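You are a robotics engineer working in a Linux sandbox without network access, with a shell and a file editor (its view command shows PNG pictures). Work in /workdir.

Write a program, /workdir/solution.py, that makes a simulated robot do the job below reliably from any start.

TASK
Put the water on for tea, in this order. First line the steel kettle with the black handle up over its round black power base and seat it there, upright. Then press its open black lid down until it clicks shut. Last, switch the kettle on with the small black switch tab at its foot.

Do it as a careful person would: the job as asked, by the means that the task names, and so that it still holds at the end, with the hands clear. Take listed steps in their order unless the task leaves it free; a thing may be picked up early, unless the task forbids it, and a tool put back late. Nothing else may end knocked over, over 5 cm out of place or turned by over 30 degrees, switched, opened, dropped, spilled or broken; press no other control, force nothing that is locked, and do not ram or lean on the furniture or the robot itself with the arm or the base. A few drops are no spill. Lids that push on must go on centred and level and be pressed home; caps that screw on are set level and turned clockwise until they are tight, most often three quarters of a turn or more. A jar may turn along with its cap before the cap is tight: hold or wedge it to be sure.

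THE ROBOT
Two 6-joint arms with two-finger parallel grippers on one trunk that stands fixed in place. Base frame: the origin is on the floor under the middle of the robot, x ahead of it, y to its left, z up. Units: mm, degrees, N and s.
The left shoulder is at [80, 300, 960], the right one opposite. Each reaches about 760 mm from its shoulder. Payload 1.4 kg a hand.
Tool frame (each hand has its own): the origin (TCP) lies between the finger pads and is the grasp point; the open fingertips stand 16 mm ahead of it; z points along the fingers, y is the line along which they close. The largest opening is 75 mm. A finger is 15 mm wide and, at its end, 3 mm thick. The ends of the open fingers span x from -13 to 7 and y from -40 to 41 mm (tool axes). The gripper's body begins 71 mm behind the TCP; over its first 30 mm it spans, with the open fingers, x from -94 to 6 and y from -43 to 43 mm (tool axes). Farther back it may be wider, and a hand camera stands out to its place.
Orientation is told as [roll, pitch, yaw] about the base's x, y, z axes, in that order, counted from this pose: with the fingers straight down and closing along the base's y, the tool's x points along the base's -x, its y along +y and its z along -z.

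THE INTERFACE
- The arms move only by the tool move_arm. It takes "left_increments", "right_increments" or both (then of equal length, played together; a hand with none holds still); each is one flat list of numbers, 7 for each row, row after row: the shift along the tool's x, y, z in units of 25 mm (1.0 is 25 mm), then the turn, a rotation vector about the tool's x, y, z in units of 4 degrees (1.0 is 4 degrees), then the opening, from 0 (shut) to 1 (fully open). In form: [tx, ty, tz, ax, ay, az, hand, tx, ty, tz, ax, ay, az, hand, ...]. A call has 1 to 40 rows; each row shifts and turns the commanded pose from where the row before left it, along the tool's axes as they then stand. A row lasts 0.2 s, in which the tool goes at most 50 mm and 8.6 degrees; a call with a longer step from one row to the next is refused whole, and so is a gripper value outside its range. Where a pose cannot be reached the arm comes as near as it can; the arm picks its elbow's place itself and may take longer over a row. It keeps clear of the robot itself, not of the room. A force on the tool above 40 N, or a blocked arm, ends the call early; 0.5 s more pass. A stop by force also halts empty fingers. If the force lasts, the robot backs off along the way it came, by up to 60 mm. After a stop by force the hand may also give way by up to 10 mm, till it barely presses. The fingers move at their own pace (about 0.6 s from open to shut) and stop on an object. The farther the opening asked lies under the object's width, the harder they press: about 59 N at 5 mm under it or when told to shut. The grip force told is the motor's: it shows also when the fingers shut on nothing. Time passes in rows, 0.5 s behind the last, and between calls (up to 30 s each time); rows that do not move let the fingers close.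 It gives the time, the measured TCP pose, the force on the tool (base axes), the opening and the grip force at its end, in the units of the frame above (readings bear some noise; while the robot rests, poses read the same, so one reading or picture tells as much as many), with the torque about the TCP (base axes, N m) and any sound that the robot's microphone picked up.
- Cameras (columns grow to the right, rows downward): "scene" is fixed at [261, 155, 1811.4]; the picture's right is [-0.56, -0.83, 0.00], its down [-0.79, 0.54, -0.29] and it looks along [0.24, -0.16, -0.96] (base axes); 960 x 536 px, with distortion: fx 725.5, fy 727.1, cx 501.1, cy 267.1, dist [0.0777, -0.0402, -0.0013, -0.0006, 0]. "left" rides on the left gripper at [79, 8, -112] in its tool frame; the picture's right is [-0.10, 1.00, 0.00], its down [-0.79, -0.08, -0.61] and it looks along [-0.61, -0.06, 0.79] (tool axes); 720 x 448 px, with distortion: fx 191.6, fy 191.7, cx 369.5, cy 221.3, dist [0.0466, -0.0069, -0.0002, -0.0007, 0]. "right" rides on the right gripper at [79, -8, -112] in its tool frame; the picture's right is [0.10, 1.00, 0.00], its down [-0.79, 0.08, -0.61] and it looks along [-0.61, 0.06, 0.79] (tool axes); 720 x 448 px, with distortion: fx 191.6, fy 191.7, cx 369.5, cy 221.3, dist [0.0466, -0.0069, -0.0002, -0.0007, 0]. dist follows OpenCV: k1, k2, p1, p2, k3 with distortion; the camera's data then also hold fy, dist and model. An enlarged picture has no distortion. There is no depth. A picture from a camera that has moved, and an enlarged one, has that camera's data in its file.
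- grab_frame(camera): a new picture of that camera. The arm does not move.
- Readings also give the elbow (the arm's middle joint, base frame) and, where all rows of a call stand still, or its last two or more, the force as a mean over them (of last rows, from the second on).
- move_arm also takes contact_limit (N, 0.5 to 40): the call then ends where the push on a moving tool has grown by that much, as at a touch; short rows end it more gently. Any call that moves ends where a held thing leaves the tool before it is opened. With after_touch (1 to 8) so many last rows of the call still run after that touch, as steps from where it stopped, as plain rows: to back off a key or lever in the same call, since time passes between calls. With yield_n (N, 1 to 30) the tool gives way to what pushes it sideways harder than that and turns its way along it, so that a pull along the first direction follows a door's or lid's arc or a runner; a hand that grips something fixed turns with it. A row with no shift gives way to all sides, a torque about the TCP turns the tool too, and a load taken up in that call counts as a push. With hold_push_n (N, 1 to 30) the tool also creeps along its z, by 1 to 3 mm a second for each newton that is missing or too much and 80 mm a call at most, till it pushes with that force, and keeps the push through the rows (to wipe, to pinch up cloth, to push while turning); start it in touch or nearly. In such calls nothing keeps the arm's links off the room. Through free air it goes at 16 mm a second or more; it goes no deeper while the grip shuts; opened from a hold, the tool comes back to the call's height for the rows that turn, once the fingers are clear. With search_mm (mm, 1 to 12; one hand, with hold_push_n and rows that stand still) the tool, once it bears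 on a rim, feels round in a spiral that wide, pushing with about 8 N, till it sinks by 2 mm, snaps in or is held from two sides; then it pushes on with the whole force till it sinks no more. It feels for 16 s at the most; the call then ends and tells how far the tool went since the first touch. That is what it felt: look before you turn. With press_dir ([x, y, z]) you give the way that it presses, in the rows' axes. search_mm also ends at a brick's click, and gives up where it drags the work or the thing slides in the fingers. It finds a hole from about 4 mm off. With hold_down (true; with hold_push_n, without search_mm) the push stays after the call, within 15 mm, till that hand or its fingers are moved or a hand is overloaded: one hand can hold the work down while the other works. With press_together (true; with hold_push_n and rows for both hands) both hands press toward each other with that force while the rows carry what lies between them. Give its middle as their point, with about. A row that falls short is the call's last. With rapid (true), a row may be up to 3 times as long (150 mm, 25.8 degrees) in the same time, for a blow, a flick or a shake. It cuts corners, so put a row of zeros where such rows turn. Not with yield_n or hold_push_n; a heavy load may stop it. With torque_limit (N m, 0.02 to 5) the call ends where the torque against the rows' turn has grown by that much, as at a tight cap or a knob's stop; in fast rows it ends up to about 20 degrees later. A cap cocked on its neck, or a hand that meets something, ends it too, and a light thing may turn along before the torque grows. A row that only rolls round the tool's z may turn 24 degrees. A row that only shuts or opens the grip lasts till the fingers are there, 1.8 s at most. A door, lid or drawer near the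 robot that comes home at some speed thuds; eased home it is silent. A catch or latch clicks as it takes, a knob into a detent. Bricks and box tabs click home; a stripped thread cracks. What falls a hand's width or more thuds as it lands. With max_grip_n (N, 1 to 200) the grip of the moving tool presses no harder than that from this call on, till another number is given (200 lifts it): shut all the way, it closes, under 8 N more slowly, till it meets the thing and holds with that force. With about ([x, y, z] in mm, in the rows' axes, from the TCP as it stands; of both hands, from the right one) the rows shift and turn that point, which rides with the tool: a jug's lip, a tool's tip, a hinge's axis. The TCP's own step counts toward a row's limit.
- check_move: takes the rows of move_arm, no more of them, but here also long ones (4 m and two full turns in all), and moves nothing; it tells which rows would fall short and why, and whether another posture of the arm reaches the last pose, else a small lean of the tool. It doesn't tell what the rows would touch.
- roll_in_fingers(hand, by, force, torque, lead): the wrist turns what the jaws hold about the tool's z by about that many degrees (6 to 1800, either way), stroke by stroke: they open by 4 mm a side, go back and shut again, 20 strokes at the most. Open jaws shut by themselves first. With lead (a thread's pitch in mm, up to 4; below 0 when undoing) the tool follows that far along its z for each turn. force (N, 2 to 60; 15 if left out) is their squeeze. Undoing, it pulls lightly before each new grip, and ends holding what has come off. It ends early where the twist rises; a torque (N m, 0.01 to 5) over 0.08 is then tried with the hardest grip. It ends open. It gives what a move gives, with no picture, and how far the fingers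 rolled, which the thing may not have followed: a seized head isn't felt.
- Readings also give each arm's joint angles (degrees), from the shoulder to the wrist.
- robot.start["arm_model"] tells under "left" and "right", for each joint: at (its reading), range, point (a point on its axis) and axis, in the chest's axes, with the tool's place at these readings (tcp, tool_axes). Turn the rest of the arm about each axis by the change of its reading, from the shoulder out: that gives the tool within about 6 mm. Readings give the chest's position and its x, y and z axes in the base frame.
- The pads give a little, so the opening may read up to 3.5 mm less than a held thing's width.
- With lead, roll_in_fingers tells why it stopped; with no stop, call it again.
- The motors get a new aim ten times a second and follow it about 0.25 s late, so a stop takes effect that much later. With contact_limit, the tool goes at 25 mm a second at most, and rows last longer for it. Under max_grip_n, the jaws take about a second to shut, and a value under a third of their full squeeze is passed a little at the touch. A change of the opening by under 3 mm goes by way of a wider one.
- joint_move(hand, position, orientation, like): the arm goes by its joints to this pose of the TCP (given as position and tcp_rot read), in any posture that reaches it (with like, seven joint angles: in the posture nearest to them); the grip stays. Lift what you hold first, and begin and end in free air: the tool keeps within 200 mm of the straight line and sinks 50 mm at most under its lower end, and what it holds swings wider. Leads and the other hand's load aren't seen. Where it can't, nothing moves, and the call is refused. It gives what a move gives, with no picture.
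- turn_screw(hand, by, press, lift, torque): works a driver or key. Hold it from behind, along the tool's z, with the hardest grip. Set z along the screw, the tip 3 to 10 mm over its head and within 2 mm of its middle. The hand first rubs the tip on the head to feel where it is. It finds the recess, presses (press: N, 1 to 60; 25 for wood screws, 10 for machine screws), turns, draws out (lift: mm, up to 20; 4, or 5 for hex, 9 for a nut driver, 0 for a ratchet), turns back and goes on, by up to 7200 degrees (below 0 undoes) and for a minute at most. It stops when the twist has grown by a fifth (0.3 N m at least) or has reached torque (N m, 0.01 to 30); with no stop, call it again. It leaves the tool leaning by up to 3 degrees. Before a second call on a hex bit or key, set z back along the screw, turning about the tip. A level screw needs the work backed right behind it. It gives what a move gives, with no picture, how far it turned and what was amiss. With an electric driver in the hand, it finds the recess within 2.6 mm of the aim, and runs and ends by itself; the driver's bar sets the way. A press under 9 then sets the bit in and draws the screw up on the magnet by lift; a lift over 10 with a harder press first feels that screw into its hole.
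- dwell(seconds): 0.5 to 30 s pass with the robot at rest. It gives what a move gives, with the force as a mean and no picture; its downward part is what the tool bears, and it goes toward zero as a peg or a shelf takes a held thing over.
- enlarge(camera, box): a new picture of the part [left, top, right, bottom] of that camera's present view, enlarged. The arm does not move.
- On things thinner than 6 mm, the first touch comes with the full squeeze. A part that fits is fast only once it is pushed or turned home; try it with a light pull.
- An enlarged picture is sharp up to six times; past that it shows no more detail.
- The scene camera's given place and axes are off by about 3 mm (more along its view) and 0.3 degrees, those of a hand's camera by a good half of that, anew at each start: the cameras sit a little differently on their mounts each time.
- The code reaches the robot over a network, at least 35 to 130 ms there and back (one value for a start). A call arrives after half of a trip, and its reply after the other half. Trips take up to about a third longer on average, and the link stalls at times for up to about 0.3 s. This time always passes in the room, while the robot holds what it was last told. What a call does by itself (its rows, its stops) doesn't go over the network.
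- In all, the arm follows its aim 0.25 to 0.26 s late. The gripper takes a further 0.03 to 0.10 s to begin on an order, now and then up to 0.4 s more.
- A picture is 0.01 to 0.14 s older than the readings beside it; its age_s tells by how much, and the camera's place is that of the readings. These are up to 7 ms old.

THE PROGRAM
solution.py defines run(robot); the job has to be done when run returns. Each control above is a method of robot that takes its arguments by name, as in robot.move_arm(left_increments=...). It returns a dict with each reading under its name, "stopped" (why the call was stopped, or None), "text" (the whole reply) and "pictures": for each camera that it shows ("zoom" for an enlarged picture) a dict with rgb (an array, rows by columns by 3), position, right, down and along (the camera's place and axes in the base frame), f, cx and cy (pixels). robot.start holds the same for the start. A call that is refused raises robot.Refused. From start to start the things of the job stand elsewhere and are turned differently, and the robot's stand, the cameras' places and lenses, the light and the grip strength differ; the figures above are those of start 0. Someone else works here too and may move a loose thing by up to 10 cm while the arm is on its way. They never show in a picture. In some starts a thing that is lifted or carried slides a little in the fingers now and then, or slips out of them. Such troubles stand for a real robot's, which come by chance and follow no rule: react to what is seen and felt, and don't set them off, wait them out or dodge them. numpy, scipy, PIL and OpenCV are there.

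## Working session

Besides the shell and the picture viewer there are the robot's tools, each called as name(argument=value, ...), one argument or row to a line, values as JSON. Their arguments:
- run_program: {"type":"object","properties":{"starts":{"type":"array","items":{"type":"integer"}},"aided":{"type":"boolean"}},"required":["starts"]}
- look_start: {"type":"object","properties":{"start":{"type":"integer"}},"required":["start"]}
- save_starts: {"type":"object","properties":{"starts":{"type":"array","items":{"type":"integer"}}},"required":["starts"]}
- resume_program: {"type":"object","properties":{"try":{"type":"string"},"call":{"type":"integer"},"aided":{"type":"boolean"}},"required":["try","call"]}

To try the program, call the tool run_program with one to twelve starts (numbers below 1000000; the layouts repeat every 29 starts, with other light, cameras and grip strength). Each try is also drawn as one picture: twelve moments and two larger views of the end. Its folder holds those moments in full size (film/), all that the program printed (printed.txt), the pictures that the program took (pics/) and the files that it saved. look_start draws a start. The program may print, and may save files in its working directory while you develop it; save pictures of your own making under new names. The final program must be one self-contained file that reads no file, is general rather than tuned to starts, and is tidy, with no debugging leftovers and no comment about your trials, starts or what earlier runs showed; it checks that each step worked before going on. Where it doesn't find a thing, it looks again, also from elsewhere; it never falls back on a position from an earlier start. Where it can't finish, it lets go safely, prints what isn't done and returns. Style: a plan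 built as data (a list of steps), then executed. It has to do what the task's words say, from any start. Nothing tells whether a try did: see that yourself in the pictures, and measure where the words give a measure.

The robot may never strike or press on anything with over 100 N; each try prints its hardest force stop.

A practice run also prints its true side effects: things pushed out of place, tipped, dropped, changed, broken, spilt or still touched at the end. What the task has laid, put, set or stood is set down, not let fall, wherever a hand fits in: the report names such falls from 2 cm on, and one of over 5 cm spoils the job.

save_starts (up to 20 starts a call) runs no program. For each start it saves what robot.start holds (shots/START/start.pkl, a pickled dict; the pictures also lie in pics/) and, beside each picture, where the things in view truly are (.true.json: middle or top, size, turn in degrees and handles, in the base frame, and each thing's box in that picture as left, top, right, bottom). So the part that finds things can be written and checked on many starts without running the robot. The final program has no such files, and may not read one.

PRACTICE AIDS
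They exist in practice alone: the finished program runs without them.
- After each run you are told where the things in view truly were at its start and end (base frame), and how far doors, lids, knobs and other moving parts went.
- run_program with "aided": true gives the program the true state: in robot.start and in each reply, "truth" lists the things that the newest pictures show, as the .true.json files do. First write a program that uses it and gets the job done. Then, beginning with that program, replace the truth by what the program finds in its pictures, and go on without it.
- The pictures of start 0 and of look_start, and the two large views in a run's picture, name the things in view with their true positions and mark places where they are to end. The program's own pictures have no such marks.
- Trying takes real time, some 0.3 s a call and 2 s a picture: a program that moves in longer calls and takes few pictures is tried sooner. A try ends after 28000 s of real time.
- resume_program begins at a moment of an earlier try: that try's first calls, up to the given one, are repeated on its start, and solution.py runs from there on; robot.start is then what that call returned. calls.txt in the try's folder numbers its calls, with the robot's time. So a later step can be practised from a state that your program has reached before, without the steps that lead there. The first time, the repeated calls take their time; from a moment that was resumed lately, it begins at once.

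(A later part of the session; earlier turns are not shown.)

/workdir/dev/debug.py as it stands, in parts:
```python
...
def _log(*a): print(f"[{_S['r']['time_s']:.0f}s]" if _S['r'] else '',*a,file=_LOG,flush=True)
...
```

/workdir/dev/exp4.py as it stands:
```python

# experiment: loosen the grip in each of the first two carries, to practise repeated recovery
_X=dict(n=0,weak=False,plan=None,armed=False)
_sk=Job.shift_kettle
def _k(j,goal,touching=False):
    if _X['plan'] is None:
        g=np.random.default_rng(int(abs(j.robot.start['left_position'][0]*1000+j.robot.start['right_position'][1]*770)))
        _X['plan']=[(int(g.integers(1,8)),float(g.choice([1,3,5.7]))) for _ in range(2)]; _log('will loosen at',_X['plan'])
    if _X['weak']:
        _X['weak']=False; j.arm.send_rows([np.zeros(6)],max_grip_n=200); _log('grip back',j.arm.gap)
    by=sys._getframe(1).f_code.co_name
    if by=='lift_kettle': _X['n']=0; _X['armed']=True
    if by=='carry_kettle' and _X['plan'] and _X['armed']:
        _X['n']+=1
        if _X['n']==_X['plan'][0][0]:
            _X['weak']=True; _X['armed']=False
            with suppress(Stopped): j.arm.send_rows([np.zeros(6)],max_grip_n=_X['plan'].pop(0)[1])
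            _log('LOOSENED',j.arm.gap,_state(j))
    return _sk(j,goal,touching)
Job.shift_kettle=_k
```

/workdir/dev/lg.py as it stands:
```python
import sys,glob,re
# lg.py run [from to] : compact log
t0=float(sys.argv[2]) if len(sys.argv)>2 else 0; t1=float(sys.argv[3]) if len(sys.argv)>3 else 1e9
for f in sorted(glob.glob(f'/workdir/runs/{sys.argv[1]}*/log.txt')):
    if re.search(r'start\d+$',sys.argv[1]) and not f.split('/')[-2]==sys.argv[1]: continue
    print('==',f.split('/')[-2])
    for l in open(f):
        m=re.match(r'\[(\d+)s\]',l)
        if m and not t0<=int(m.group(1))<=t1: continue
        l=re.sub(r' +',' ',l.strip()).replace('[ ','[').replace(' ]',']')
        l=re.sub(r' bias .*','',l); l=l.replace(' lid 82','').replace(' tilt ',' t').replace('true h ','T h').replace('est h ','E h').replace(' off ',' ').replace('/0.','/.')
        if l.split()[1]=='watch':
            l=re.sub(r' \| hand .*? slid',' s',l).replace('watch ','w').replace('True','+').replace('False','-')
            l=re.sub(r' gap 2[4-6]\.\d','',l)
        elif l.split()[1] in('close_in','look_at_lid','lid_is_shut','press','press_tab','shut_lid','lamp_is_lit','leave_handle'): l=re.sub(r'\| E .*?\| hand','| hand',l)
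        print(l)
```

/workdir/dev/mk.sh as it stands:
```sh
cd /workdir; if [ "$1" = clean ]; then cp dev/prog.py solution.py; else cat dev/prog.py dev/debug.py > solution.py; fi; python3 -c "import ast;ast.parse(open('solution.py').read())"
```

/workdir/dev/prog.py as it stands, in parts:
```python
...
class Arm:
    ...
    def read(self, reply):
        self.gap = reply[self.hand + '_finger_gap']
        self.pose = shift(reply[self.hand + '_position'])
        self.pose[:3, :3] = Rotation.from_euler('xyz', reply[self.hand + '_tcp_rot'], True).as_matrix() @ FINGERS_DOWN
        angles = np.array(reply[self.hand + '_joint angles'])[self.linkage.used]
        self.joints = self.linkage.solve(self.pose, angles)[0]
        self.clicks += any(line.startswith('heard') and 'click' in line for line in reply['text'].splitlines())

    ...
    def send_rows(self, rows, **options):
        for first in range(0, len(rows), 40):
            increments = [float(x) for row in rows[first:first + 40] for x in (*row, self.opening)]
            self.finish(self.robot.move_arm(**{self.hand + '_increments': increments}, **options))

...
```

```bash
cd /workdir; sed -i "s/        fits=\[\]/        fits=[]; vars(j).setdefault('read_level',-100.)/" dev/t75.py; timeout 570 python3 dev/t75.py > view/t75.txt; wc -l view/t75.txt; grep BAD view/t75.txt; grep -v BAD view/t75.txt | sed -E 's/.*(swing .*hand \[[^]]*\]).*/\1/' | head -50
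```

```text
48 view/t75.txt
055_start103 60.9 lid 82 swing [-10. -7. 19.] at grip [ 74. 38. -103.] err [153.5 23.1] hand [0. 0.] 13/0.14 11/0.25 15/0.19 18/0.23 41/0.45 33/0.37 BAD
/055_start99 72.1 lid -0 swing [-4. -5. 13.] at grip [ 51. 36. -49.] err [90.6 14.6] hand [0. 0.] 20/0.29 42/0.53 32/0.41 14/0.14 60/0.55 82/0.77 BAD
057_start118 57.0 lid -0 swing [-16. 36. 6.] at grip [ 150. 76. -120.] err [19.6 59.7] hand [0. 0.] 92/0.84 30/0.25 43/0.34 39/0.38 BAD
/065_start24 59.1 lid -0 swing [-14. -15. -1.] at grip [ 88. -28. -104.] err [195.3 20.8] hand [0. 0.] 4/0.08 17/0.22 10/0.15 6/0.10 40/0.55 54/0.60 BAD
/073_start26 67.0 lid 81 swing [ 15. -58. 21.] at grip [-36. -2. 8.] err [43.4 7.7] hand [0. 0.] 38/0.52 47/0.61 39/0.57 18/0.15 95/0.83 BAD
/073_start28 39.6 lid -0 swing [-1. 26. 7.] at grip [238. 33. -99.] err [173.9 27.1] hand [0. 0.] 27/0.46 42/0.53 47/0.65 17/0.15 26/0.26 46/0.44 BAD
s/075_start8 92.7 lid -0 swing [ 1. 2. -147.] at grip [-196. -63. 1.] err [ 10.2 164.2] hand [22. 17.] 63/0.86 58/0.73 60/0.83 BAD
swing [ 1. -30. -3.] at grip [-1. 9. -2.] err [9.8 0.7] hand [10. 5.]
swing [ 3. -45. 7.] at grip [-25. 4. -4.] err [7.4 0.5] hand [0. 0.]
swing [ -0. -35. -10.] at grip [-16. -7. 7.] err [8. 0.5] hand [0. 0.]
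swing [ 4. -37. 1.] at grip [-28. 11. 3.] err [11.7 0.8] hand [18. 10.]
swing [ -6. -16. -13.] at grip [ 5. -8. 2.] err [6.3 0.8] hand [7. 6.]
swing [ 8. -28. 9.] at grip [-16. 4. 9.] err [9. 0.4] hand [0. 0.]
swing [ 5. -33. 8.] at grip [-25. 3. 8.] err [6.6 0.7] hand [0. 0.]
swing [ -7. -16. -11.] at grip [ -4. 2. -14.] err [8.6 0.4] hand [23. 4.]
swing [ -4. -25. -8.] at grip [-15. -3. -7.] err [2.3 0.6] hand [0. 0.]
swing [ 5. -28. -1.] at grip [-6. -1. 6.] err [8.2 0.8] hand [4. 8.]
swing [ 15. -45. 53.] at grip [-36. -5. 3.] err [9.2 0.5] hand [0. 0.]
swing [ -6. -19. -12.] at grip [ -5. -3. -11.] err [3.1 0.6] hand [17. 6.]
swing [ 0. -32. 2.] at grip [-14. 2. -6.] err [6.4 1.1] hand [10. 3.]
swing [ 4. -31. -13.] at grip [-5. -4. 5.] err [7.9 0.3] hand [0. 0.]
swing [-11. -11. -30.] at grip [28. 8. -9.] err [10.3 0.5] hand [23. 5.]
swing [ 4. -41. 2.] at grip [-28. -3. 3.] err [4.9 0.3] hand [12. 9.]
swing [ -7. -18. -9.] at grip [ -5. -10. -19.] err [7. 0.5] hand [22. 5.]
swing [ 4. -38. 15.] at grip [-35. -1. 21.] err [10.7 0.5] hand [0. 0.]
swing [ 0. -33. -8.] at grip [-14. -1. -1.] err [2.1 0.2] hand [0. 0.]
swing [ -4. -27. -13.] at grip [-3. 0. 2.] err [2.2 0.3] hand [0. 0.]
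swing [ 1. -32. 6.] at grip [-12. 4. -1.] err [7.3 0.5] hand [11. 3.]
swing [ -5. -22. -14.] at grip [ 8. -2. 5.] err [7.3 0.4] hand [0. 0.]
swing [ -0. -23. -1.] at grip [-10. 2. 13.] err [6.9 1.1] hand [10. 2.]
swing [ -1. -16. -7.] at grip [-9. -7. 11.] err [6.9 0.6] hand [4. 7.]
swing [ 12. -47. 35.] at grip [-43. -13. 13.] err [15.4 2.3] hand [0. 0.]
swing [ -4. -19. -0.] at grip [-6. -1. -5.] err [7.2 0.5] hand [16. 6.]
swing [ -3. -22. -13.] at grip [ 1. -7. 14.] err [11.6 0.2] hand [0. 0.]
swing [ -6. -20. -14.] at grip [ 15. -12. -12.] err [5.4 0.4] hand [0. 0.]
swing [ -3. -22. -13.] at grip [13. -7. -5.] err [4.5 0.4] hand [0. 0.]
swing [ 4. -38. 7.] at grip [-22. 4. 6.] err [10.1 1.4] hand [12. 7.]
swing [ 2. -28. 3.] at grip [-16. 4. 7.] err [3.8 0.5] hand [ 9. 11.]
swing [ -4. -18. -14.] at grip [ 9. -14. -1.] err [8.2 0.6] hand [12. 5.]
swing [ 2. -39. 5.] at grip [-28. 10. 16.] err [2.6 0.2] hand [0. 0.]
swing [ -3. -11. -7.] at grip [-5. 4. 7.] err [7.8 3.2] hand [ 3. 10.]
swing [ -8. -25. -12.] at grip [ 7. 4. -10.] err [3.7 0.7] hand [0. 0.]
swing [ -4. -14. -14.] at grip [ -6. -4. -15.] err [6.3 1.3] hand [16. 10.]
swing [ -2. -26. -11.] at grip [ 1. -4. -9.] err [7.1 0.9] hand [16. 4.]
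swing [ 6. -34. 7.] at grip [-12. -5. -8.] err [4.9 0.5] hand [0. 0.]
swing [ -5. -14. -8.] at grip [ -7. -1. -13.] err [10.8 0.3] hand [5. 0.]
swing [ 1. -40. 6.] at grip [-16. -2. -2.] err [13.3 1.1] hand [0. 0.]
swing [ -6. -14. -3.] at grip [-11. 10. -7.] err [3.3 0.8] hand [6. 0.]
```

```bash
cd /workdir; python3 - <<'E'
s=open('dev/exp4.py').read()
s=s.replace("""    if _X['weak']:
        _X['weak']=False; j.arm.send_rows([np.zeros(6)],max_grip_n=200); _log('grip back',j.arm.gap)
""","").replace("""    return _sk(j,goal,touching)
""","""    try: return _sk(j,goal,touching)
    finally:
        if _X['weak']:
            _X['weak']=False
            with suppress(Stopped): j.arm.send_rows([np.zeros(6)],max_grip_n=200)
            _log('grip back',j.arm.gap)
""")
open('dev/exp7.py','w').write(s)
E
cat dev/prog.py dev/debug.py dev/exp7.py > solution.py; python3 -c "import ast;ast.parse(open('solution.py').read())"
```

```text
(no output)
```

run_program(
  starts=[28,1,4,6,7,9,13,16,18,21],
  aided=true,
)

```text
start 28: the program ran to its end; ended at 1167 s after 432 calls; force stops 0; side effects: kettle tipped; spilled 242 ml or g; kettle was dropped, not set down; something was spilt; picture: runs/076_start28/film.png
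truly, at the start (base frame, mm): kettle middle [471.0, 5.0, 858.0], turned 167.0 degrees; kettle base top [665.0, 195.0, 777.0], turned -151.0 degrees; kettle lid middle [449.0, 9.0, 1016.0], turned to 81.8 degrees (shut 0.0, open 82.0); kettle switch middle [469.0, 105.0, 782.0], turned to 0.0 degrees (shut 0.0, open 14.0); gym card middle [587.0, -120.0, 761.0], turned -130.0 degrees; library card middle [640.0, -173.0, 761.0], turned -135.0 degrees; kettle base middle [665.0, 195.0, 771.0], turned -61.0 degrees; old drive middle [764.0, -283.0, 765.0], turned -50.0 degrees; card shredder power button middle [787.0, -146.0, 930.0], slid to -0.0 (shut 0.0, open 2.0)
truly, at the end (base frame, mm): kettle middle [319.0, 316.0, 84.0], turned -39.0 degrees; kettle base top [665.0, 195.0, 777.0], turned -151.0 degrees; kettle lid middle [231.0, 223.0, 60.0], turned to 28.6 degrees (shut 0.0, open 82.0); kettle switch middle [422.0, 345.0, 19.0], turned to 0.0 degrees (shut 0.0, open 14.0); library card middle [640.0, -173.0, 761.0], turned -135.0 degrees; gym card middle [587.0, -120.0, 761.0], turned -130.0 degrees
truly, parts that move: kettle lid turns from 0 (shut) to 82 (open) degrees: 81.8 at the start, 0.5 to 82 on the way, 28.6 at the end; kettle switch turns from 0 (shut) to 14 (open) degrees: 0 at the start, 0 to 0 on the way, 0 at the end; card shredder power button slides from 0 (shut) to 2 (open) mm: -0 at the start, -0 to -0 on the way, -0 at the end
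While trying to seat the kettle on its base: the kettle has slid in the fingers.
While trying to seat the kettle on its base: the hand does not see the kettle where it was.
While trying to seat the kettle on its base: the kettle was not found.
While trying to seat the kettle on its base: the kettle was not found.
While trying to seat the kettle on its base: the hand does not see the kettle where it was.
While trying to seat the kettle on its base: the kettle is out of reach.
While trying to seat the kettle on its base: the kettle was not found.
While trying to seat the kettle on its base: the kettle was not found.
While trying to seat the kettle on its base: the kettle was not found.
While trying to seat the kettle on its base: the kettle was not found.
Not done: seat the kettle on its base; press the lid shut; switch the kettle on; take the hand clear.

start 1: the program ran to its end; ended at 302 s after 296 calls; force stops 0; side effects: none; picture: runs/076_start1/film.png
truly, at the start (base frame, mm): kettle middle [494.0, -86.0, 858.0], turned -135.0 degrees; kettle base top [718.0, 118.0, 777.0], turned 172.0 degrees; kettle lid middle [479.0, -102.0, 1016.0], turned to 81.8 degrees (shut 0.0, open 82.0); kettle switch middle [409.0, -35.0, 782.0], turned to 0.0 degrees (shut 0.0, open 14.0); gym card middle [612.0, -216.0, 761.0], turned -130.0 degrees; library card middle [665.0, -269.0, 761.0], turned -135.0 degrees; kettle base middle [718.0, 118.0, 771.0], turned -98.0 degrees; old drive middle [799.0, -389.0, 765.0], turned -50.0 degrees
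truly, at the end (base frame, mm): kettle middle [691.0, 101.0, 874.0], turned -150.0 degrees; kettle lid middle [715.0, 115.0, 975.0], turned to -0.0 degrees (shut 0.0, open 82.0); kettle switch middle [623.0, 172.0, 789.0], turned to 14.0 degrees (shut 0.0, open 14.0); kettle base middle [718.0, 118.0, 771.0], turned -98.0 degrees; gym card middle [612.0, -216.0, 761.0], turned -130.0 degrees; library card middle [665.0, -269.0, 761.0], turned -135.0 degrees
truly, parts that move: kettle lid turns from 0 (shut) to 82 (open) degrees: 81.8 at the start, -0 to 82 on the way, -0 at the end; kettle switch turns from 0 (shut) to 14 (open) degrees: 0 at the start, 0 to 14 on the way, 14 at the end; card shredder power button slides from 0 (shut) to 2 (open) mm: -0 at the start, -0 to -0 on the way, -0 at the end
While trying to seat the kettle on its base: the hand does not see the kettle where it was.
While trying to seat the kettle on its base: the hand does not see the kettle where it was.
The kettle is on its base, shut and switched on.

start 4: the program ran to its end; ended at 596 s after 576 calls; force stops 0; side effects: none; picture: runs/076_start4/film.png
truly, at the start (base frame, mm): kettle middle [486.0, -35.0, 858.0], turned -167.0 degrees; kettle base top [706.0, 142.0, 777.0], turned 51.0 degrees; kettle lid middle [465.0, -41.0, 1016.0], turned to 81.8 degrees (shut 0.0, open 82.0); kettle switch middle [440.0, 53.0, 782.0], turned to 0.0 degrees (shut 0.0, open 14.0); gym card middle [651.0, -162.0, 761.0], turned -130.0 degrees; library card middle [704.0, -215.0, 761.0], turned -135.0 degrees; kettle base middle [706.0, 142.0, 771.0], turned 141.0 degrees; old drive middle [764.0, -354.0, 765.0], turned -50.0 degrees; card shredder power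 button middle [787.0, -217.0, 930.0], slid to -0.0 (shut 0.0, open 2.0); card shredder middle [799.0, -120.0, 860.0], turned -45.0 degrees
truly, at the end (base frame, mm): kettle middle [678.0, 125.0, 874.0], turned -148.0 degrees; kettle lid middle [702.0, 139.0, 975.0], turned to -0.0 degrees (shut 0.0, open 82.0); kettle switch middle [608.0, 193.0, 789.0], turned to 14.0 degrees (shut 0.0, open 14.0); kettle base middle [706.0, 142.0, 771.0], turned 141.0 degrees; gym card middle [651.0, -162.0, 761.0], turned -130.0 degrees; old drive middle [764.0, -354.0, 765.0], turned -50.0 degrees; library card middle [704.0, -215.0, 761.0], turned -135.0 degrees
truly, parts that move: kettle lid turns from 0 (shut) to 82 (open) degrees: 81.8 at the start, -0 to 82 on the way, -0 at the end; kettle switch turns from 0 (shut) to 14 (open) degrees: 0 at the start, 0 to 14 on the way, 14 at the end; card shredder power button slides from 0 (shut) to 2 (open) mm: -0 at the start, -0 to -0 on the way, -0 at the end
While trying to seat the kettle on its base: the hand does not see the kettle where it was.
While trying to seat the kettle on its base: the kettle has slid in the fingers.
While trying to seat the kettle on its base: the lid has fallen shut.
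While trying to seat the kettle on its base: the hand does not see the kettle where it was.
The kettle is on its base, shut and switched on.

start 6: the program ran to its end; ended at 309 s after 373 calls; force stops 0; side effects: none; picture: runs/076_start6/film.png
truly, at the start (base frame, mm): kettle middle [509.0, -57.0, 858.0], turned -135.0 degrees; kettle base top [727.0, 113.0, 777.0], turned -133.0 degrees; kettle lid middle [494.0, -73.0, 1016.0], turned to 81.8 degrees (shut 0.0, open 82.0); kettle switch middle [424.0, -6.0, 782.0], turned to 0.0 degrees (shut 0.0, open 14.0); gym card middle [626.0, -187.0, 761.0], turned -130.0 degrees; library card middle [680.0, -240.0, 761.0], turned -135.0 degrees; old drive middle [764.0, -354.0, 765.0], turned -50.0 degrees; kettle base middle [727.0, 113.0, 771.0], turned -43.0 degrees; card shredder power button middle [787.0, -217.0, 930.0], slid to -0.0 (shut 0.0, open 2.0); card shredder middle [799.0, -120.0, 860.0], turned -45.0 degrees
truly, at the end (base frame, mm): kettle middle [704.0, 97.0, 874.0], turned -149.0 degrees; kettle lid middle [728.0, 111.0, 975.0], turned to -0.0 degrees (shut 0.0, open 82.0); kettle switch middle [634.0, 167.0, 789.0], turned to 14.0 degrees (shut 0.0, open 14.0); kettle base middle [730.0, 112.0, 771.0], turned -39.0 degrees; gym card middle [626.0, -187.0, 761.0], turned -130.0 degrees; library card middle [680.0, -240.0, 761.0], turned -135.0 degrees; card shredder middle [799.0, -120.0, 860.0], turned -45.0 degrees; old drive middle [764.0, -354.0, 765.0], turned -50.0 degrees; card shredder plug middle [946.0, 27.0, 890.0], turned -45.0 degrees
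truly, parts that move: kettle lid turns from 0 (shut) to 82 (open) degrees: 81.8 at the start, -0 to 82 on the way, -0 at the end; kettle switch turns from 0 (shut) to 14 (open) degrees: 0 at the start, 0 to 14 on the way, 14 at the end; card shredder power button slides from 0 (shut) to 2 (open) mm: -0 at the start, -0 to -0 on the way, -0 at the end
While trying to seat the kettle on its base: the kettle has slid in the fingers.
While trying to seat the kettle on its base: the kettle has slid in the fingers.
While trying to seat the kettle on its base: the kettle has slid in the fingers.
The kettle is on its base, shut and switched on.

start 7: the program ran to its end; ended at 359 s after 361 calls; force stops 0; side effects: none; picture: runs/076_start7/film.png
truly, at the start (base frame, mm): kettle middle [512.0, -93.0, 858.0], turned 141.0 degrees; kettle base top [704.0, 52.0, 777.0], turned 111.0 degrees; kettle lid middle [495.0, -79.0, 1016.0], turned to 81.8 degrees (shut 0.0, open 82.0); kettle switch middle [554.0, -2.0, 782.0], turned to 0.0 degrees (shut 0.0, open 14.0); gym card middle [622.0, -226.0, 761.0], turned -130.0 degrees; library card middle [675.0, -279.0, 761.0], turned -135.0 degrees; kettle base middle [704.0, 52.0, 771.0], turned -159.0 degrees; old drive middle [799.0, -389.0, 765.0], turned -50.0 degrees
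truly, at the end (base frame, mm): kettle middle [675.0, 39.0, 874.0], turned -155.0 degrees; kettle lid middle [701.0, 51.0, 975.0], turned to -0.0 degrees (shut 0.0, open 82.0); kettle switch middle [613.0, 116.0, 789.0], turned to 14.0 degrees (shut 0.0, open 14.0); kettle base middle [704.0, 52.0, 771.0], turned -159.0 degrees; gym card middle [622.0, -226.0, 761.0], turned -130.0 degrees; library card middle [675.0, -279.0, 761.0], turned -135.0 degrees; card shredder middle [835.0, -156.0, 860.0], turned -45.0 degrees
truly, parts that move: kettle lid turns from 0 (shut) to 82 (open) degrees: 81.8 at the start, -0 to 82 on the way, -0 at the end; kettle switch turns from 0 (shut) to 14 (open) degrees: 0 at the start, 0 to 14 on the way, 14 at the end; card shredder power button slides from 0 (shut) to 2 (open) mm: -0 at the start, -0 to -0 on the way, -0 at the end
While trying to seat the kettle on its base: the hand does not see the kettle where it was.
While trying to seat the kettle on its base: the kettle has slid in the fingers.
The kettle is on its base, shut and switched on.

start 9: the program ran to its end; ended at 165 s after 207 calls; force stops 0; side effects: none; picture: runs/076_start9/film.png
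truly, at the start (base frame, mm): kettle middle [538.0, 5.0, 858.0], turned -131.0 degrees; kettle base top [680.0, 243.0, 777.0], turned 129.0 degrees; kettle lid middle [524.0, -12.0, 1016.0], turned to 81.8 degrees (shut 0.0, open 82.0); kettle switch middle [449.0, 50.0, 782.0], turned to 0.0 degrees (shut 0.0, open 14.0); kettle base middle [680.0, 243.0, 771.0], turned -141.0 degrees; gym card middle [675.0, -138.0, 761.0], turned -130.0 degrees; library card middle [728.0, -191.0, 761.0], turned -135.0 degrees; old drive middle [799.0, -247.0, 765.0], turned -50.0 degrees
truly, at the end (base frame, mm): kettle middle [662.0, 222.0, 874.0], turned -139.0 degrees; kettle lid middle [683.0, 240.0, 975.0], turned to -0.0 degrees (shut 0.0, open 82.0); kettle switch middle [582.0, 278.0, 789.0], turned to 14.0 degrees (shut 0.0, open 14.0); kettle base middle [683.0, 243.0, 771.0], turned -136.0 degrees
truly, parts that move: kettle lid turns from 0 (shut) to 82 (open) degrees: 81.8 at the start, -0 to 82 on the way, -0 at the end; kettle switch turns from 0 (shut) to 14 (open) degrees: 0 at the start, 0 to 14 on the way, 14 at the end; card shredder power button slides from 0 (shut) to 2 (open) mm: -0 at the start, -0 to -0 on the way, -0 at the end
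While trying to seat the kettle on its base: stopped (left hand): the held thing left the tool; the commanded pose is now the measured one.
The kettle is on its base, shut and switched on.

start 13: the program ran to its end; ended at 332 s after 385 calls; force stops 0; side effects: none; picture: runs/076_start13/film.png
truly, at the start (base frame, mm): kettle middle [547.0, -68.0, 858.0], turned -135.0 degrees; kettle base top [682.0, 150.0, 777.0], turned 148.0 degrees; kettle lid middle [532.0, -84.0, 1016.0], turned to 81.8 degrees (shut 0.0, open 82.0); kettle switch middle [462.0, -17.0, 782.0], turned to 0.0 degrees (shut 0.0, open 14.0); gym card middle [665.0, -198.0, 761.0], turned -130.0 degrees; kettle base middle [682.0, 150.0, 771.0], turned -122.0 degrees; library card middle [718.0, -251.0, 761.0], turned -135.0 degrees; old drive middle [799.0, -318.0, 765.0], turned -50.0 degrees; card shredder power button middle [822.0, -182.0, 930.0], slid to -0.0 (shut 0.0, open 2.0)
truly, at the end (base frame, mm): kettle middle [672.0, 143.0, 874.0], turned -146.0 degrees; kettle lid middle [695.0, 158.0, 975.0], turned to -0.0 degrees (shut 0.0, open 82.0); kettle switch middle [598.0, 208.0, 789.0], turned to 14.0 degrees (shut 0.0, open 14.0); kettle base middle [698.0, 160.0, 771.0], turned -115.0 degrees; gym card middle [665.0, -198.0, 761.0], turned -130.0 degrees; library card middle [718.0, -251.0, 761.0], turned -135.0 degrees
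truly, parts that move: kettle lid turns from 0 (shut) to 82 (open) degrees: 81.8 at the start, -0 to 81.9 on the way, -0 at the end; kettle switch turns from 0 (shut) to 14 (open) degrees: 0 at the start, 0 to 14 on the way, 14 at the end; card shredder power button slides from 0 (shut) to 2 (open) mm: -0 at the start, -0 to -0 on the way, -0 at the end; drive dock erase button slides from 0 (shut) to 2 (open) mm: -0 at the start, -0 to -0 on the way, -0 at the end
While trying to seat the kettle on its base: the kettle has slid in the fingers.
While trying to seat the kettle on its base: the kettle has slid in the fingers.
While trying to seat the kettle on its base: the kettle has slid in the fingers.
The kettle is on its base, shut and switched on.

start 16: the program ran to its end; ended at 193 s after 242 calls; force stops 0; side effects: none; picture: runs/076_start16/film.png
truly, at the start (base frame, mm): kettle middle [546.0, -49.0, 858.0], turned -159.0 degrees; kettle base top [725.0, 182.0, 777.0], turned -45.0 degrees; kettle lid middle [526.0, -57.0, 1016.0], turned to 81.8 degrees (shut 0.0, open 82.0); kettle switch middle [488.0, 32.0, 782.0], turned to 0.0 degrees (shut 0.0, open 14.0); gym card middle [668.0, -201.0, 761.0], turned -130.0 degrees; library card middle [721.0, -254.0, 761.0], turned -135.0 degrees; kettle base middle [725.0, 182.0, 771.0], turned 46.0 degrees; old drive middle [799.0, -318.0, 765.0], turned -50.0 degrees; card shredder power button middle [822.0, -182.0, 930.0], slid to -0.0 (shut 0.0, open 2.0)
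truly, at the end (base frame, mm): kettle middle [700.0, 162.0, 874.0], turned -143.0 degrees; kettle lid middle [723.0, 178.0, 975.0], turned to -0.0 degrees (shut 0.0, open 82.0); kettle switch middle [625.0, 225.0, 789.0], turned to 14.0 degrees (shut 0.0, open 14.0); kettle base middle [725.0, 182.0, 771.0], turned 45.0 degrees; gym card middle [668.0, -201.0, 761.0], turned -130.0 degrees; library card middle [721.0, -254.0, 761.0], turned -135.0 degrees
truly, parts that move: kettle lid turns from 0 (shut) to 82 (open) degrees: 81.8 at the start, -0 to 82 on the way, -0 at the end; kettle switch turns from 0 (shut) to 14 (open) degrees: 0 at the start, 0 to 14 on the way, 14 at the end; card shredder power button slides from 0 (shut) to 2 (open) mm: -0 at the start, -0 to -0 on the way, -0 at the end
While trying to seat the kettle on its base: the kettle has slid in the fingers.
While trying to seat the kettle on its base: the kettle has slid in the fingers.
The kettle is on its base, shut and switched on.

start 18: the program ran to its end; ended at 309 s after 324 calls; force stops 0; side effects: none; picture: runs/076_start18/film.png
truly, at the start (base frame, mm): kettle middle [519.0, -54.0, 858.0], turned 130.0 degrees; kettle base top [701.0, 134.0, 777.0], turned 137.0 degrees; kettle lid middle [505.0, -38.0, 1016.0], turned to 81.8 degrees (shut 0.0, open 82.0); kettle switch middle [578.0, 26.0, 782.0], turned to 0.0 degrees (shut 0.0, open 14.0); gym card middle [664.0, -197.0, 761.0], turned -130.0 degrees; library card middle [717.0, -250.0, 761.0], turned -135.0 degrees; kettle base middle [701.0, 134.0, 771.0], turned -134.0 degrees; old drive middle [799.0, -318.0, 765.0], turned -50.0 degrees; card shredder power button middle [822.0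, -182.0, 930.0], slid to -0.0 (shut 0.0, open 2.0)
truly, at the end (base frame, mm): kettle middle [674.0, 117.0, 874.0], turned -149.0 degrees; kettle base top [701.0, 134.0, 777.0], turned 136.0 degrees; kettle lid middle [698.0, 131.0, 975.0], turned to -0.0 degrees (shut 0.0, open 82.0); kettle switch middle [604.0, 186.0, 789.0], turned to 14.0 degrees (shut 0.0, open 14.0); kettle base middle [701.0, 134.0, 771.0], turned -134.0 degrees; gym card middle [664.0, -197.0, 761.0], turned -130.0 degrees; library card middle [717.0, -250.0, 761.0], turned -135.0 degrees; card shredder middle [835.0, -85.0, 860.0], turned -45.0 degrees
truly, parts that move: kettle lid turns from 0 (shut) to 82 (open) degrees: 81.8 at the start, -0 to 82 on the way, -0 at the end; kettle switch turns from 0 (shut) to 14 (open) degrees: 0 at the start, 0 to 14 on the way, 14 at the end; card shredder power button slides from 0 (shut) to 2 (open) mm: -0 at the start, -0 to -0 on the way, -0 at the end; drive dock erase button slides from 0 (shut) to 2 (open) mm: -0 at the start, -0 to -0 on the way, -0 at the end
While trying to seat the kettle on its base: the hand does not see the kettle where it was.
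While trying to seat the kettle on its base: the kettle has slid in the fingers.
The kettle is on its base, shut and switched on.

start 21: the program ran to its end; ended at 257 s after 294 calls; force stops 0; side effects: none; picture: runs/076_start21/film.png
truly, at the start (base frame, mm): kettle middle [517.0, 44.0, 858.0], turned -134.0 degrees; kettle base top [754.0, 129.0, 777.0], turned 43.0 degrees; kettle lid middle [502.0, 28.0, 1016.0], turned to 81.8 degrees (shut 0.0, open 82.0); kettle switch middle [431.0, 95.0, 782.0], turned to 0.0 degrees (shut 0.0, open 14.0); gym card middle [652.0, -115.0, 761.0], turned -130.0 degrees; library card middle [705.0, -168.0, 761.0], turned -135.0 degrees; kettle base middle [754.0, 129.0, 771.0], turned 133.0 degrees
truly, at the end (base frame, mm): kettle middle [745.0, 110.0, 874.0], turned -147.0 degrees; kettle lid middle [769.0, 125.0, 975.0], turned to -0.0 degrees (shut 0.0, open 82.0); kettle switch middle [673.0, 178.0, 789.0], turned to 14.0 degrees (shut 0.0, open 14.0); kettle base middle [772.0, 127.0, 771.0], turned 121.0 degrees; card shredder middle [870.0, -49.0, 860.0], turned -45.0 degrees; gym card middle [652.0, -115.0, 761.0], turned -130.0 degrees
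truly, parts that move: kettle lid turns from 0 (shut) to 82 (open) degrees: 81.8 at the start, -0 to 82 on the way, -0 at the end; kettle switch turns from 0 (shut) to 14 (open) degrees: 0 at the start, 0 to 14 on the way, 14 at the end; card shredder power button slides from 0 (shut) to 2 (open) mm: -0 at the start, -0 to -0 on the way, -0 at the end; drive dock erase button slides from 0 (shut) to 2 (open) mm: -0 at the start, -0 to -0 on the way, -0 at the end
While trying to seat the kettle on its base: the kettle has slid in the fingers.
While trying to seat the kettle on its base: the kettle has slid in the fingers.
The kettle is on its base, shut and switched on.
```

```bash
cd /workdir; cp dev/final_v2.py solution.py; python3 dev/lg.py 076_start28 30 330 | sed -E 's/ q \[.*//; s/\| hand.*//' | cut -c1-175 | head -56
```

```text
== 076_start28
[32s] lift_kettle | T h19 t3.0 [-172.1 -198.1] | E h34 t2.8/.0 [-153.3 -199.4] 
[32s] carry_kettle TROUBLE the kettle has slid in the fingers K91/.88 K46/.53 K93/.93 | T h24 t18.8 [-212.5 -186.1] lid 78 | E h17 t17.0/.0 [-209.9 -187.6] 
[32s] wK84/.90 K103/.96 | T h21 t16.6 [-202.9 -186.7] | E h21 t16.6/.0 [-203.9 -186.7] s [1. 19.7 3.3] gap 27.7 F 6.8
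[32s] wK84/.90 K105/.95 | T h21 t16.6 [-202.9 -186.7] | E h20 t16.6/.0 [-204. -186.8] s [1. 19.7 3.3] gap 27.7 F 6.8
[35s] wK89/.86 K103/.96 | T h27 t18.3 [-209.7 -182.7] | E h25 t18.0/.0 [-210.2 -183.3] s [1.2 23. 2.7] gap 27.8 F 57.1
[36s] wK89/.89 K101/.95 | T h43 t17.7 [-206.9 -183.6] | E h41 t17.4/.0 [-207.4 -184.1] s [1.2 22.9 2.6] gap 27.8 F 56.3
[37s] wK88/.88 K100/.97 | T h42 t17.2 [-188.5 -189.8] | E h40 t17.2/.0 [-189.4 -190.5] s [1.2 22.9 2.6] gap 27.8 F 57.6
[38s] wK91/.93 K95/.96 | T h35 t18.0 [-172.2 -186.5] | E h32 t17.6/.0 [-172.5 -187.6] s [1.2 22.9 2.6] gap 27.8 F 57.1
[57s] leave_handle K97/.97 K60/.80 K85/.93 | T h0 t0.3 [-182. -187.1] 
[57s] put_down | T h0 t0.3 [-182. -187.1] | E h-4 t0.2/.0 [-178.9 -186.3] 
[59s] let_go | T h0 t0.3 [-182. -187.1] | E h-4 t0.2/.0 [-178.9 -186.3] 
[59s] survey K133/.91 K133/.92 b86/.96 | T h0 t0.3 [-182. -187.1] | E h-3 t0.4/.0 [-182. -187.9] 
[59s] is_seated False | T h0 t0.3 [-182. -187.1] | E h-3 t0.4/.0 [-182. -187.9] 
[62s] survey K132/.90 K133/.92 b85/.94 | T h0 t0.3 [-182. -187.1] | E h-3 t0.4/.0 [-182. -187.9] 
[67s] survey K132/.90 K132/.90 b85/.94 | T h0 t0.3 [-182. -187.1] | E h-3 t0.4/.0 [-182. -187.9] 
[71s] approach | T h0 t0.3 [-182. -187.1] | E h-3 t0.4/.0 [-182. -187.9] 
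[76s] close_in K102/.95 K101/.96 | T h0 t0.3 [-182. -187.1] 
[78s] close_in K98/.93 | T h0 t0.3 [-182. -187.1] 
[80s] close_in K87/.90 | T h0 t0.3 [-182. -187.1] 
[82s] take_handle K96/.93 K92/.87 | T h-0 t0.2 [-183.3 -186.9] | E h-0 t0.0/.0 [-183. -188.3] 
[85s] lift_kettle | T h21 t0.9 [-185.1 -188.6] | E h31 t2.0/.0 [-174.9 -188.6] 
[85s] w+ K90/.87 K97/.89 b78/.87 | T h22 t1.1 [-184.9 -188.5] | E h24 t1.0/.0 [-184.4 -189.3] s [-2. 2.6 -0.9] F 56.6
[86s] LOOSENED 30.8 | T h23 t19.0 [-228.9 -170.3] | E h24 t1.0/.0 [-184.4 -189.3] 
[88s] reply ['heard: click', 'stopped in row 1 (left hand): the held thing left the tool; the commanded pose is now the measured one']
[88s] grip back 0.2
[88s] wTROUBLE the hand does not see the kettle where it was K19/.24 K24/.33 K44/.49 | T h-411 t129.9 [-413.4 -75.5] lid 0 | E h74 t7.9/.0 [-155.7 -189.8] s [-2. 2.6 -0.9] gap
[88s] carry_kettle TROUBLE the hand does not see the kettle where it was | T h-411 t129.9 [-413.4 -75.5] lid 0 | E h74 t7.9/.0 [-155.7 -189.8] 
[91s] reply ['heard: thud, click']
[97s] let_go | T h-681 t96.1 [-311.4 218.2] lid 29 | E h74 t7.9/.0 [-155.7 -189.8] 
[140s] survey K16/.12 K63/.47 K15/.12 K60/.46 K15/.12 K62/.45 K13/.13 K46/.72 b18/.38 B47/.98 | T h-681 t96.1 [-311.4 218.2] lid 29 | E h-4 t8.2/.0 [54.8 -153.8] 
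[140s] is_seated False | T h-681 t96.1 [-311.4 218.2] lid 29 | E h-4 t8.2/.0 [54.8 -153.8] 
[207s] survey TROUBLE the kettle was not found K15/.16 K63/.47 K14/.17 K62/.47 K16/.17 K62/.45 K44/.65 K56/.58 K39/.58 K64/.60 | T h-681 t96.1 [-311.4 218.2] lid 29 | E h-4 t8
[220s] let_go | T h-681 t96.1 [-311.4 218.2] lid 29 | E h-4 t8.2/.0 [54.8 -153.8] 
[276s] survey TROUBLE the kettle was not found K13/.16 K63/.47 K22/.21 K62/.46 K12/.15 K63/.46 K45/.69 K45/.68 K40/.58 K74/.63 | T h-681 t96.1 [-311.4 218.2] lid 29 | E h-4 t8
[276s] is_seated False | T h-681 t96.1 [-311.4 218.2] lid 29 | E h-4 t8.2/.0 [54.8 -153.8] 
```

```bash
cd /workdir; sh dev/mk.sh clean; cmp solution.py dev/prog.py && cp dev/prog.py dev/final_v3.py; awk 'length>120' solution.py; python3 -m pyflakes solution.py 2>&1 | head; diff dev/final_v2.py solution.py | grep '^>' ; grep -n "open(\|truth\|pickle" solution.py
```

```text
python3.13: No module named pyflakes
> def leans(kettle):
>     return tilt(kettle) > 7
> 
> 
> RIGHTING_GRASPS = TURNING_GRASPS + [handle_grasp(52, 30), handle_grasp(52, 38)]
> LEANING_ON_BASE = [turn(side * Z) @ shift([115, 0, 18]) @ turn(14 * Y) for side in range(0, 360, 30)]
>         self.first_place = None  # where it first stood; there the counter is known to bear it
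>         """The kettle as it stood if it still shows so, or else anywhere on the counter or the base's rim."""
>             places = [shift(place + self.counter * Z) for place in WORK_AREA]
>             places += [] if self.base is None else [self.base @ leaning for leaning in LEANING_ON_BASE]
>             poses = [place @ turn(yaw * Z) for place in places for yaw in yaws]
>         place = found.pose if leans(found.pose) else shift(found.pose[:3, 3])
>         poses = [found.pose] + [place @ turn(yaw * Z) for yaw in yaws]
>         place = self.arm.linkage.points[1] + 330 * ring(yaw) + 220 * Z
>         self.swing(shift(place) @ pointing(yaw, 46, 0.), 100)
>         self.heed_clicks()
>                 if base is None and self.base is not None and not self.stands_free():
>         if self.first_place is None:
>             self.first_place = self.standing(0.)[:3, 3]
>         swung_in_hand = self.grip is not None and (apart(self.near, found.pose) > [15, 5]).any()
>         if found.merit() < 16 or found.share < (.76 if swung_in_hand else .62):
>     def look_past_hand(self):
>         """Finds the kettle from above while the hand hides its handle, so only about as it was turned."""
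>         at_hand = shift((self.near - self.kettle)[:3, 3] * [1, 1, 0]) @ self.kettle
>         poses = [self.kettle] + [at_hand @ turn(yaw * Z) for yaw in range(-16, 17, 8)]
>         found = self.find_kettle(self.scene_view(), poses, lattice([40, 40, 0], 5), 4, [30, 30, 8, 3, 3, 8], 2)
>         if found.shows(45, .65):
>             self.kettle = found.pose
> 
>         """Where no firm grasp reaches all the way to the base, first stands the kettle anew at its own place."""
>         turned = [upright(self.first_place, heading(self.kettle[:3, 0]) + angle) for angle in TURNS]
>         handy = self.choose([self.kettle] + turned, lambda option: max(
>             self.grasp_leeway(grasp, option, seat) for grasp in CARRYING_GRASPS), 5)
>         if handy is not self.kettle:
>             self.approach(RIGHTING_GRASPS if leans(self.kettle) else TURNING_GRASPS, handy)
>             self.put_down(handy)
>         planned_for, lid = self.kettle, self.lid
>         if (apart(planned_for, self.kettle) > [12, 6]).any() or self.lid != lid:
>             raise Trouble('the kettle is no longer as it was')
>         self.look_past_hand()
>         self.grip = inverse(self.near) @ self.arm.pose
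>             self.kettle = self.standing(0.)
>         self.heed_clicks()
>         hand, self.near = self.kettle @ self.grip, self.arm.pose @ inverse(self.grip)
>         self.grip = inverse(self.near) @ self.arm.pose
>         self.kettle = hand @ inverse(self.grip)
>         # Where the cameras disagree on how the kettle hangs, the one that sees all of it counts.
>         if tilt(self.grip @ inverse(hand) @ self.kettle) > 12:
>             self.grip = inverse(self.kettle) @ hand
>             if np.linalg.norm(goal[:2, 3] - now[:2, 3]) < (10 if firm else 15) and apart(now, goal)[1] < 5:
>     def heed_clicks(self):
>         """A jolt can make the lid fall shut before its turn; a click tells of that sooner than a picture."""
> 
>     def lid_fell_early(self):
>         way = upright(self.first_place, heading(self.base[:3, 3] - self.first_place))
>         room = apart(way, self.base)[0] - BASE_RADIUS - BODY_RADII[0] - 30
>         spot = np.clip(apply(inverse(way), below[:3, 3]), [0, -25, 0], [max(room, 0), 15, 0])
1128:    def keep_lid_open(self):
```

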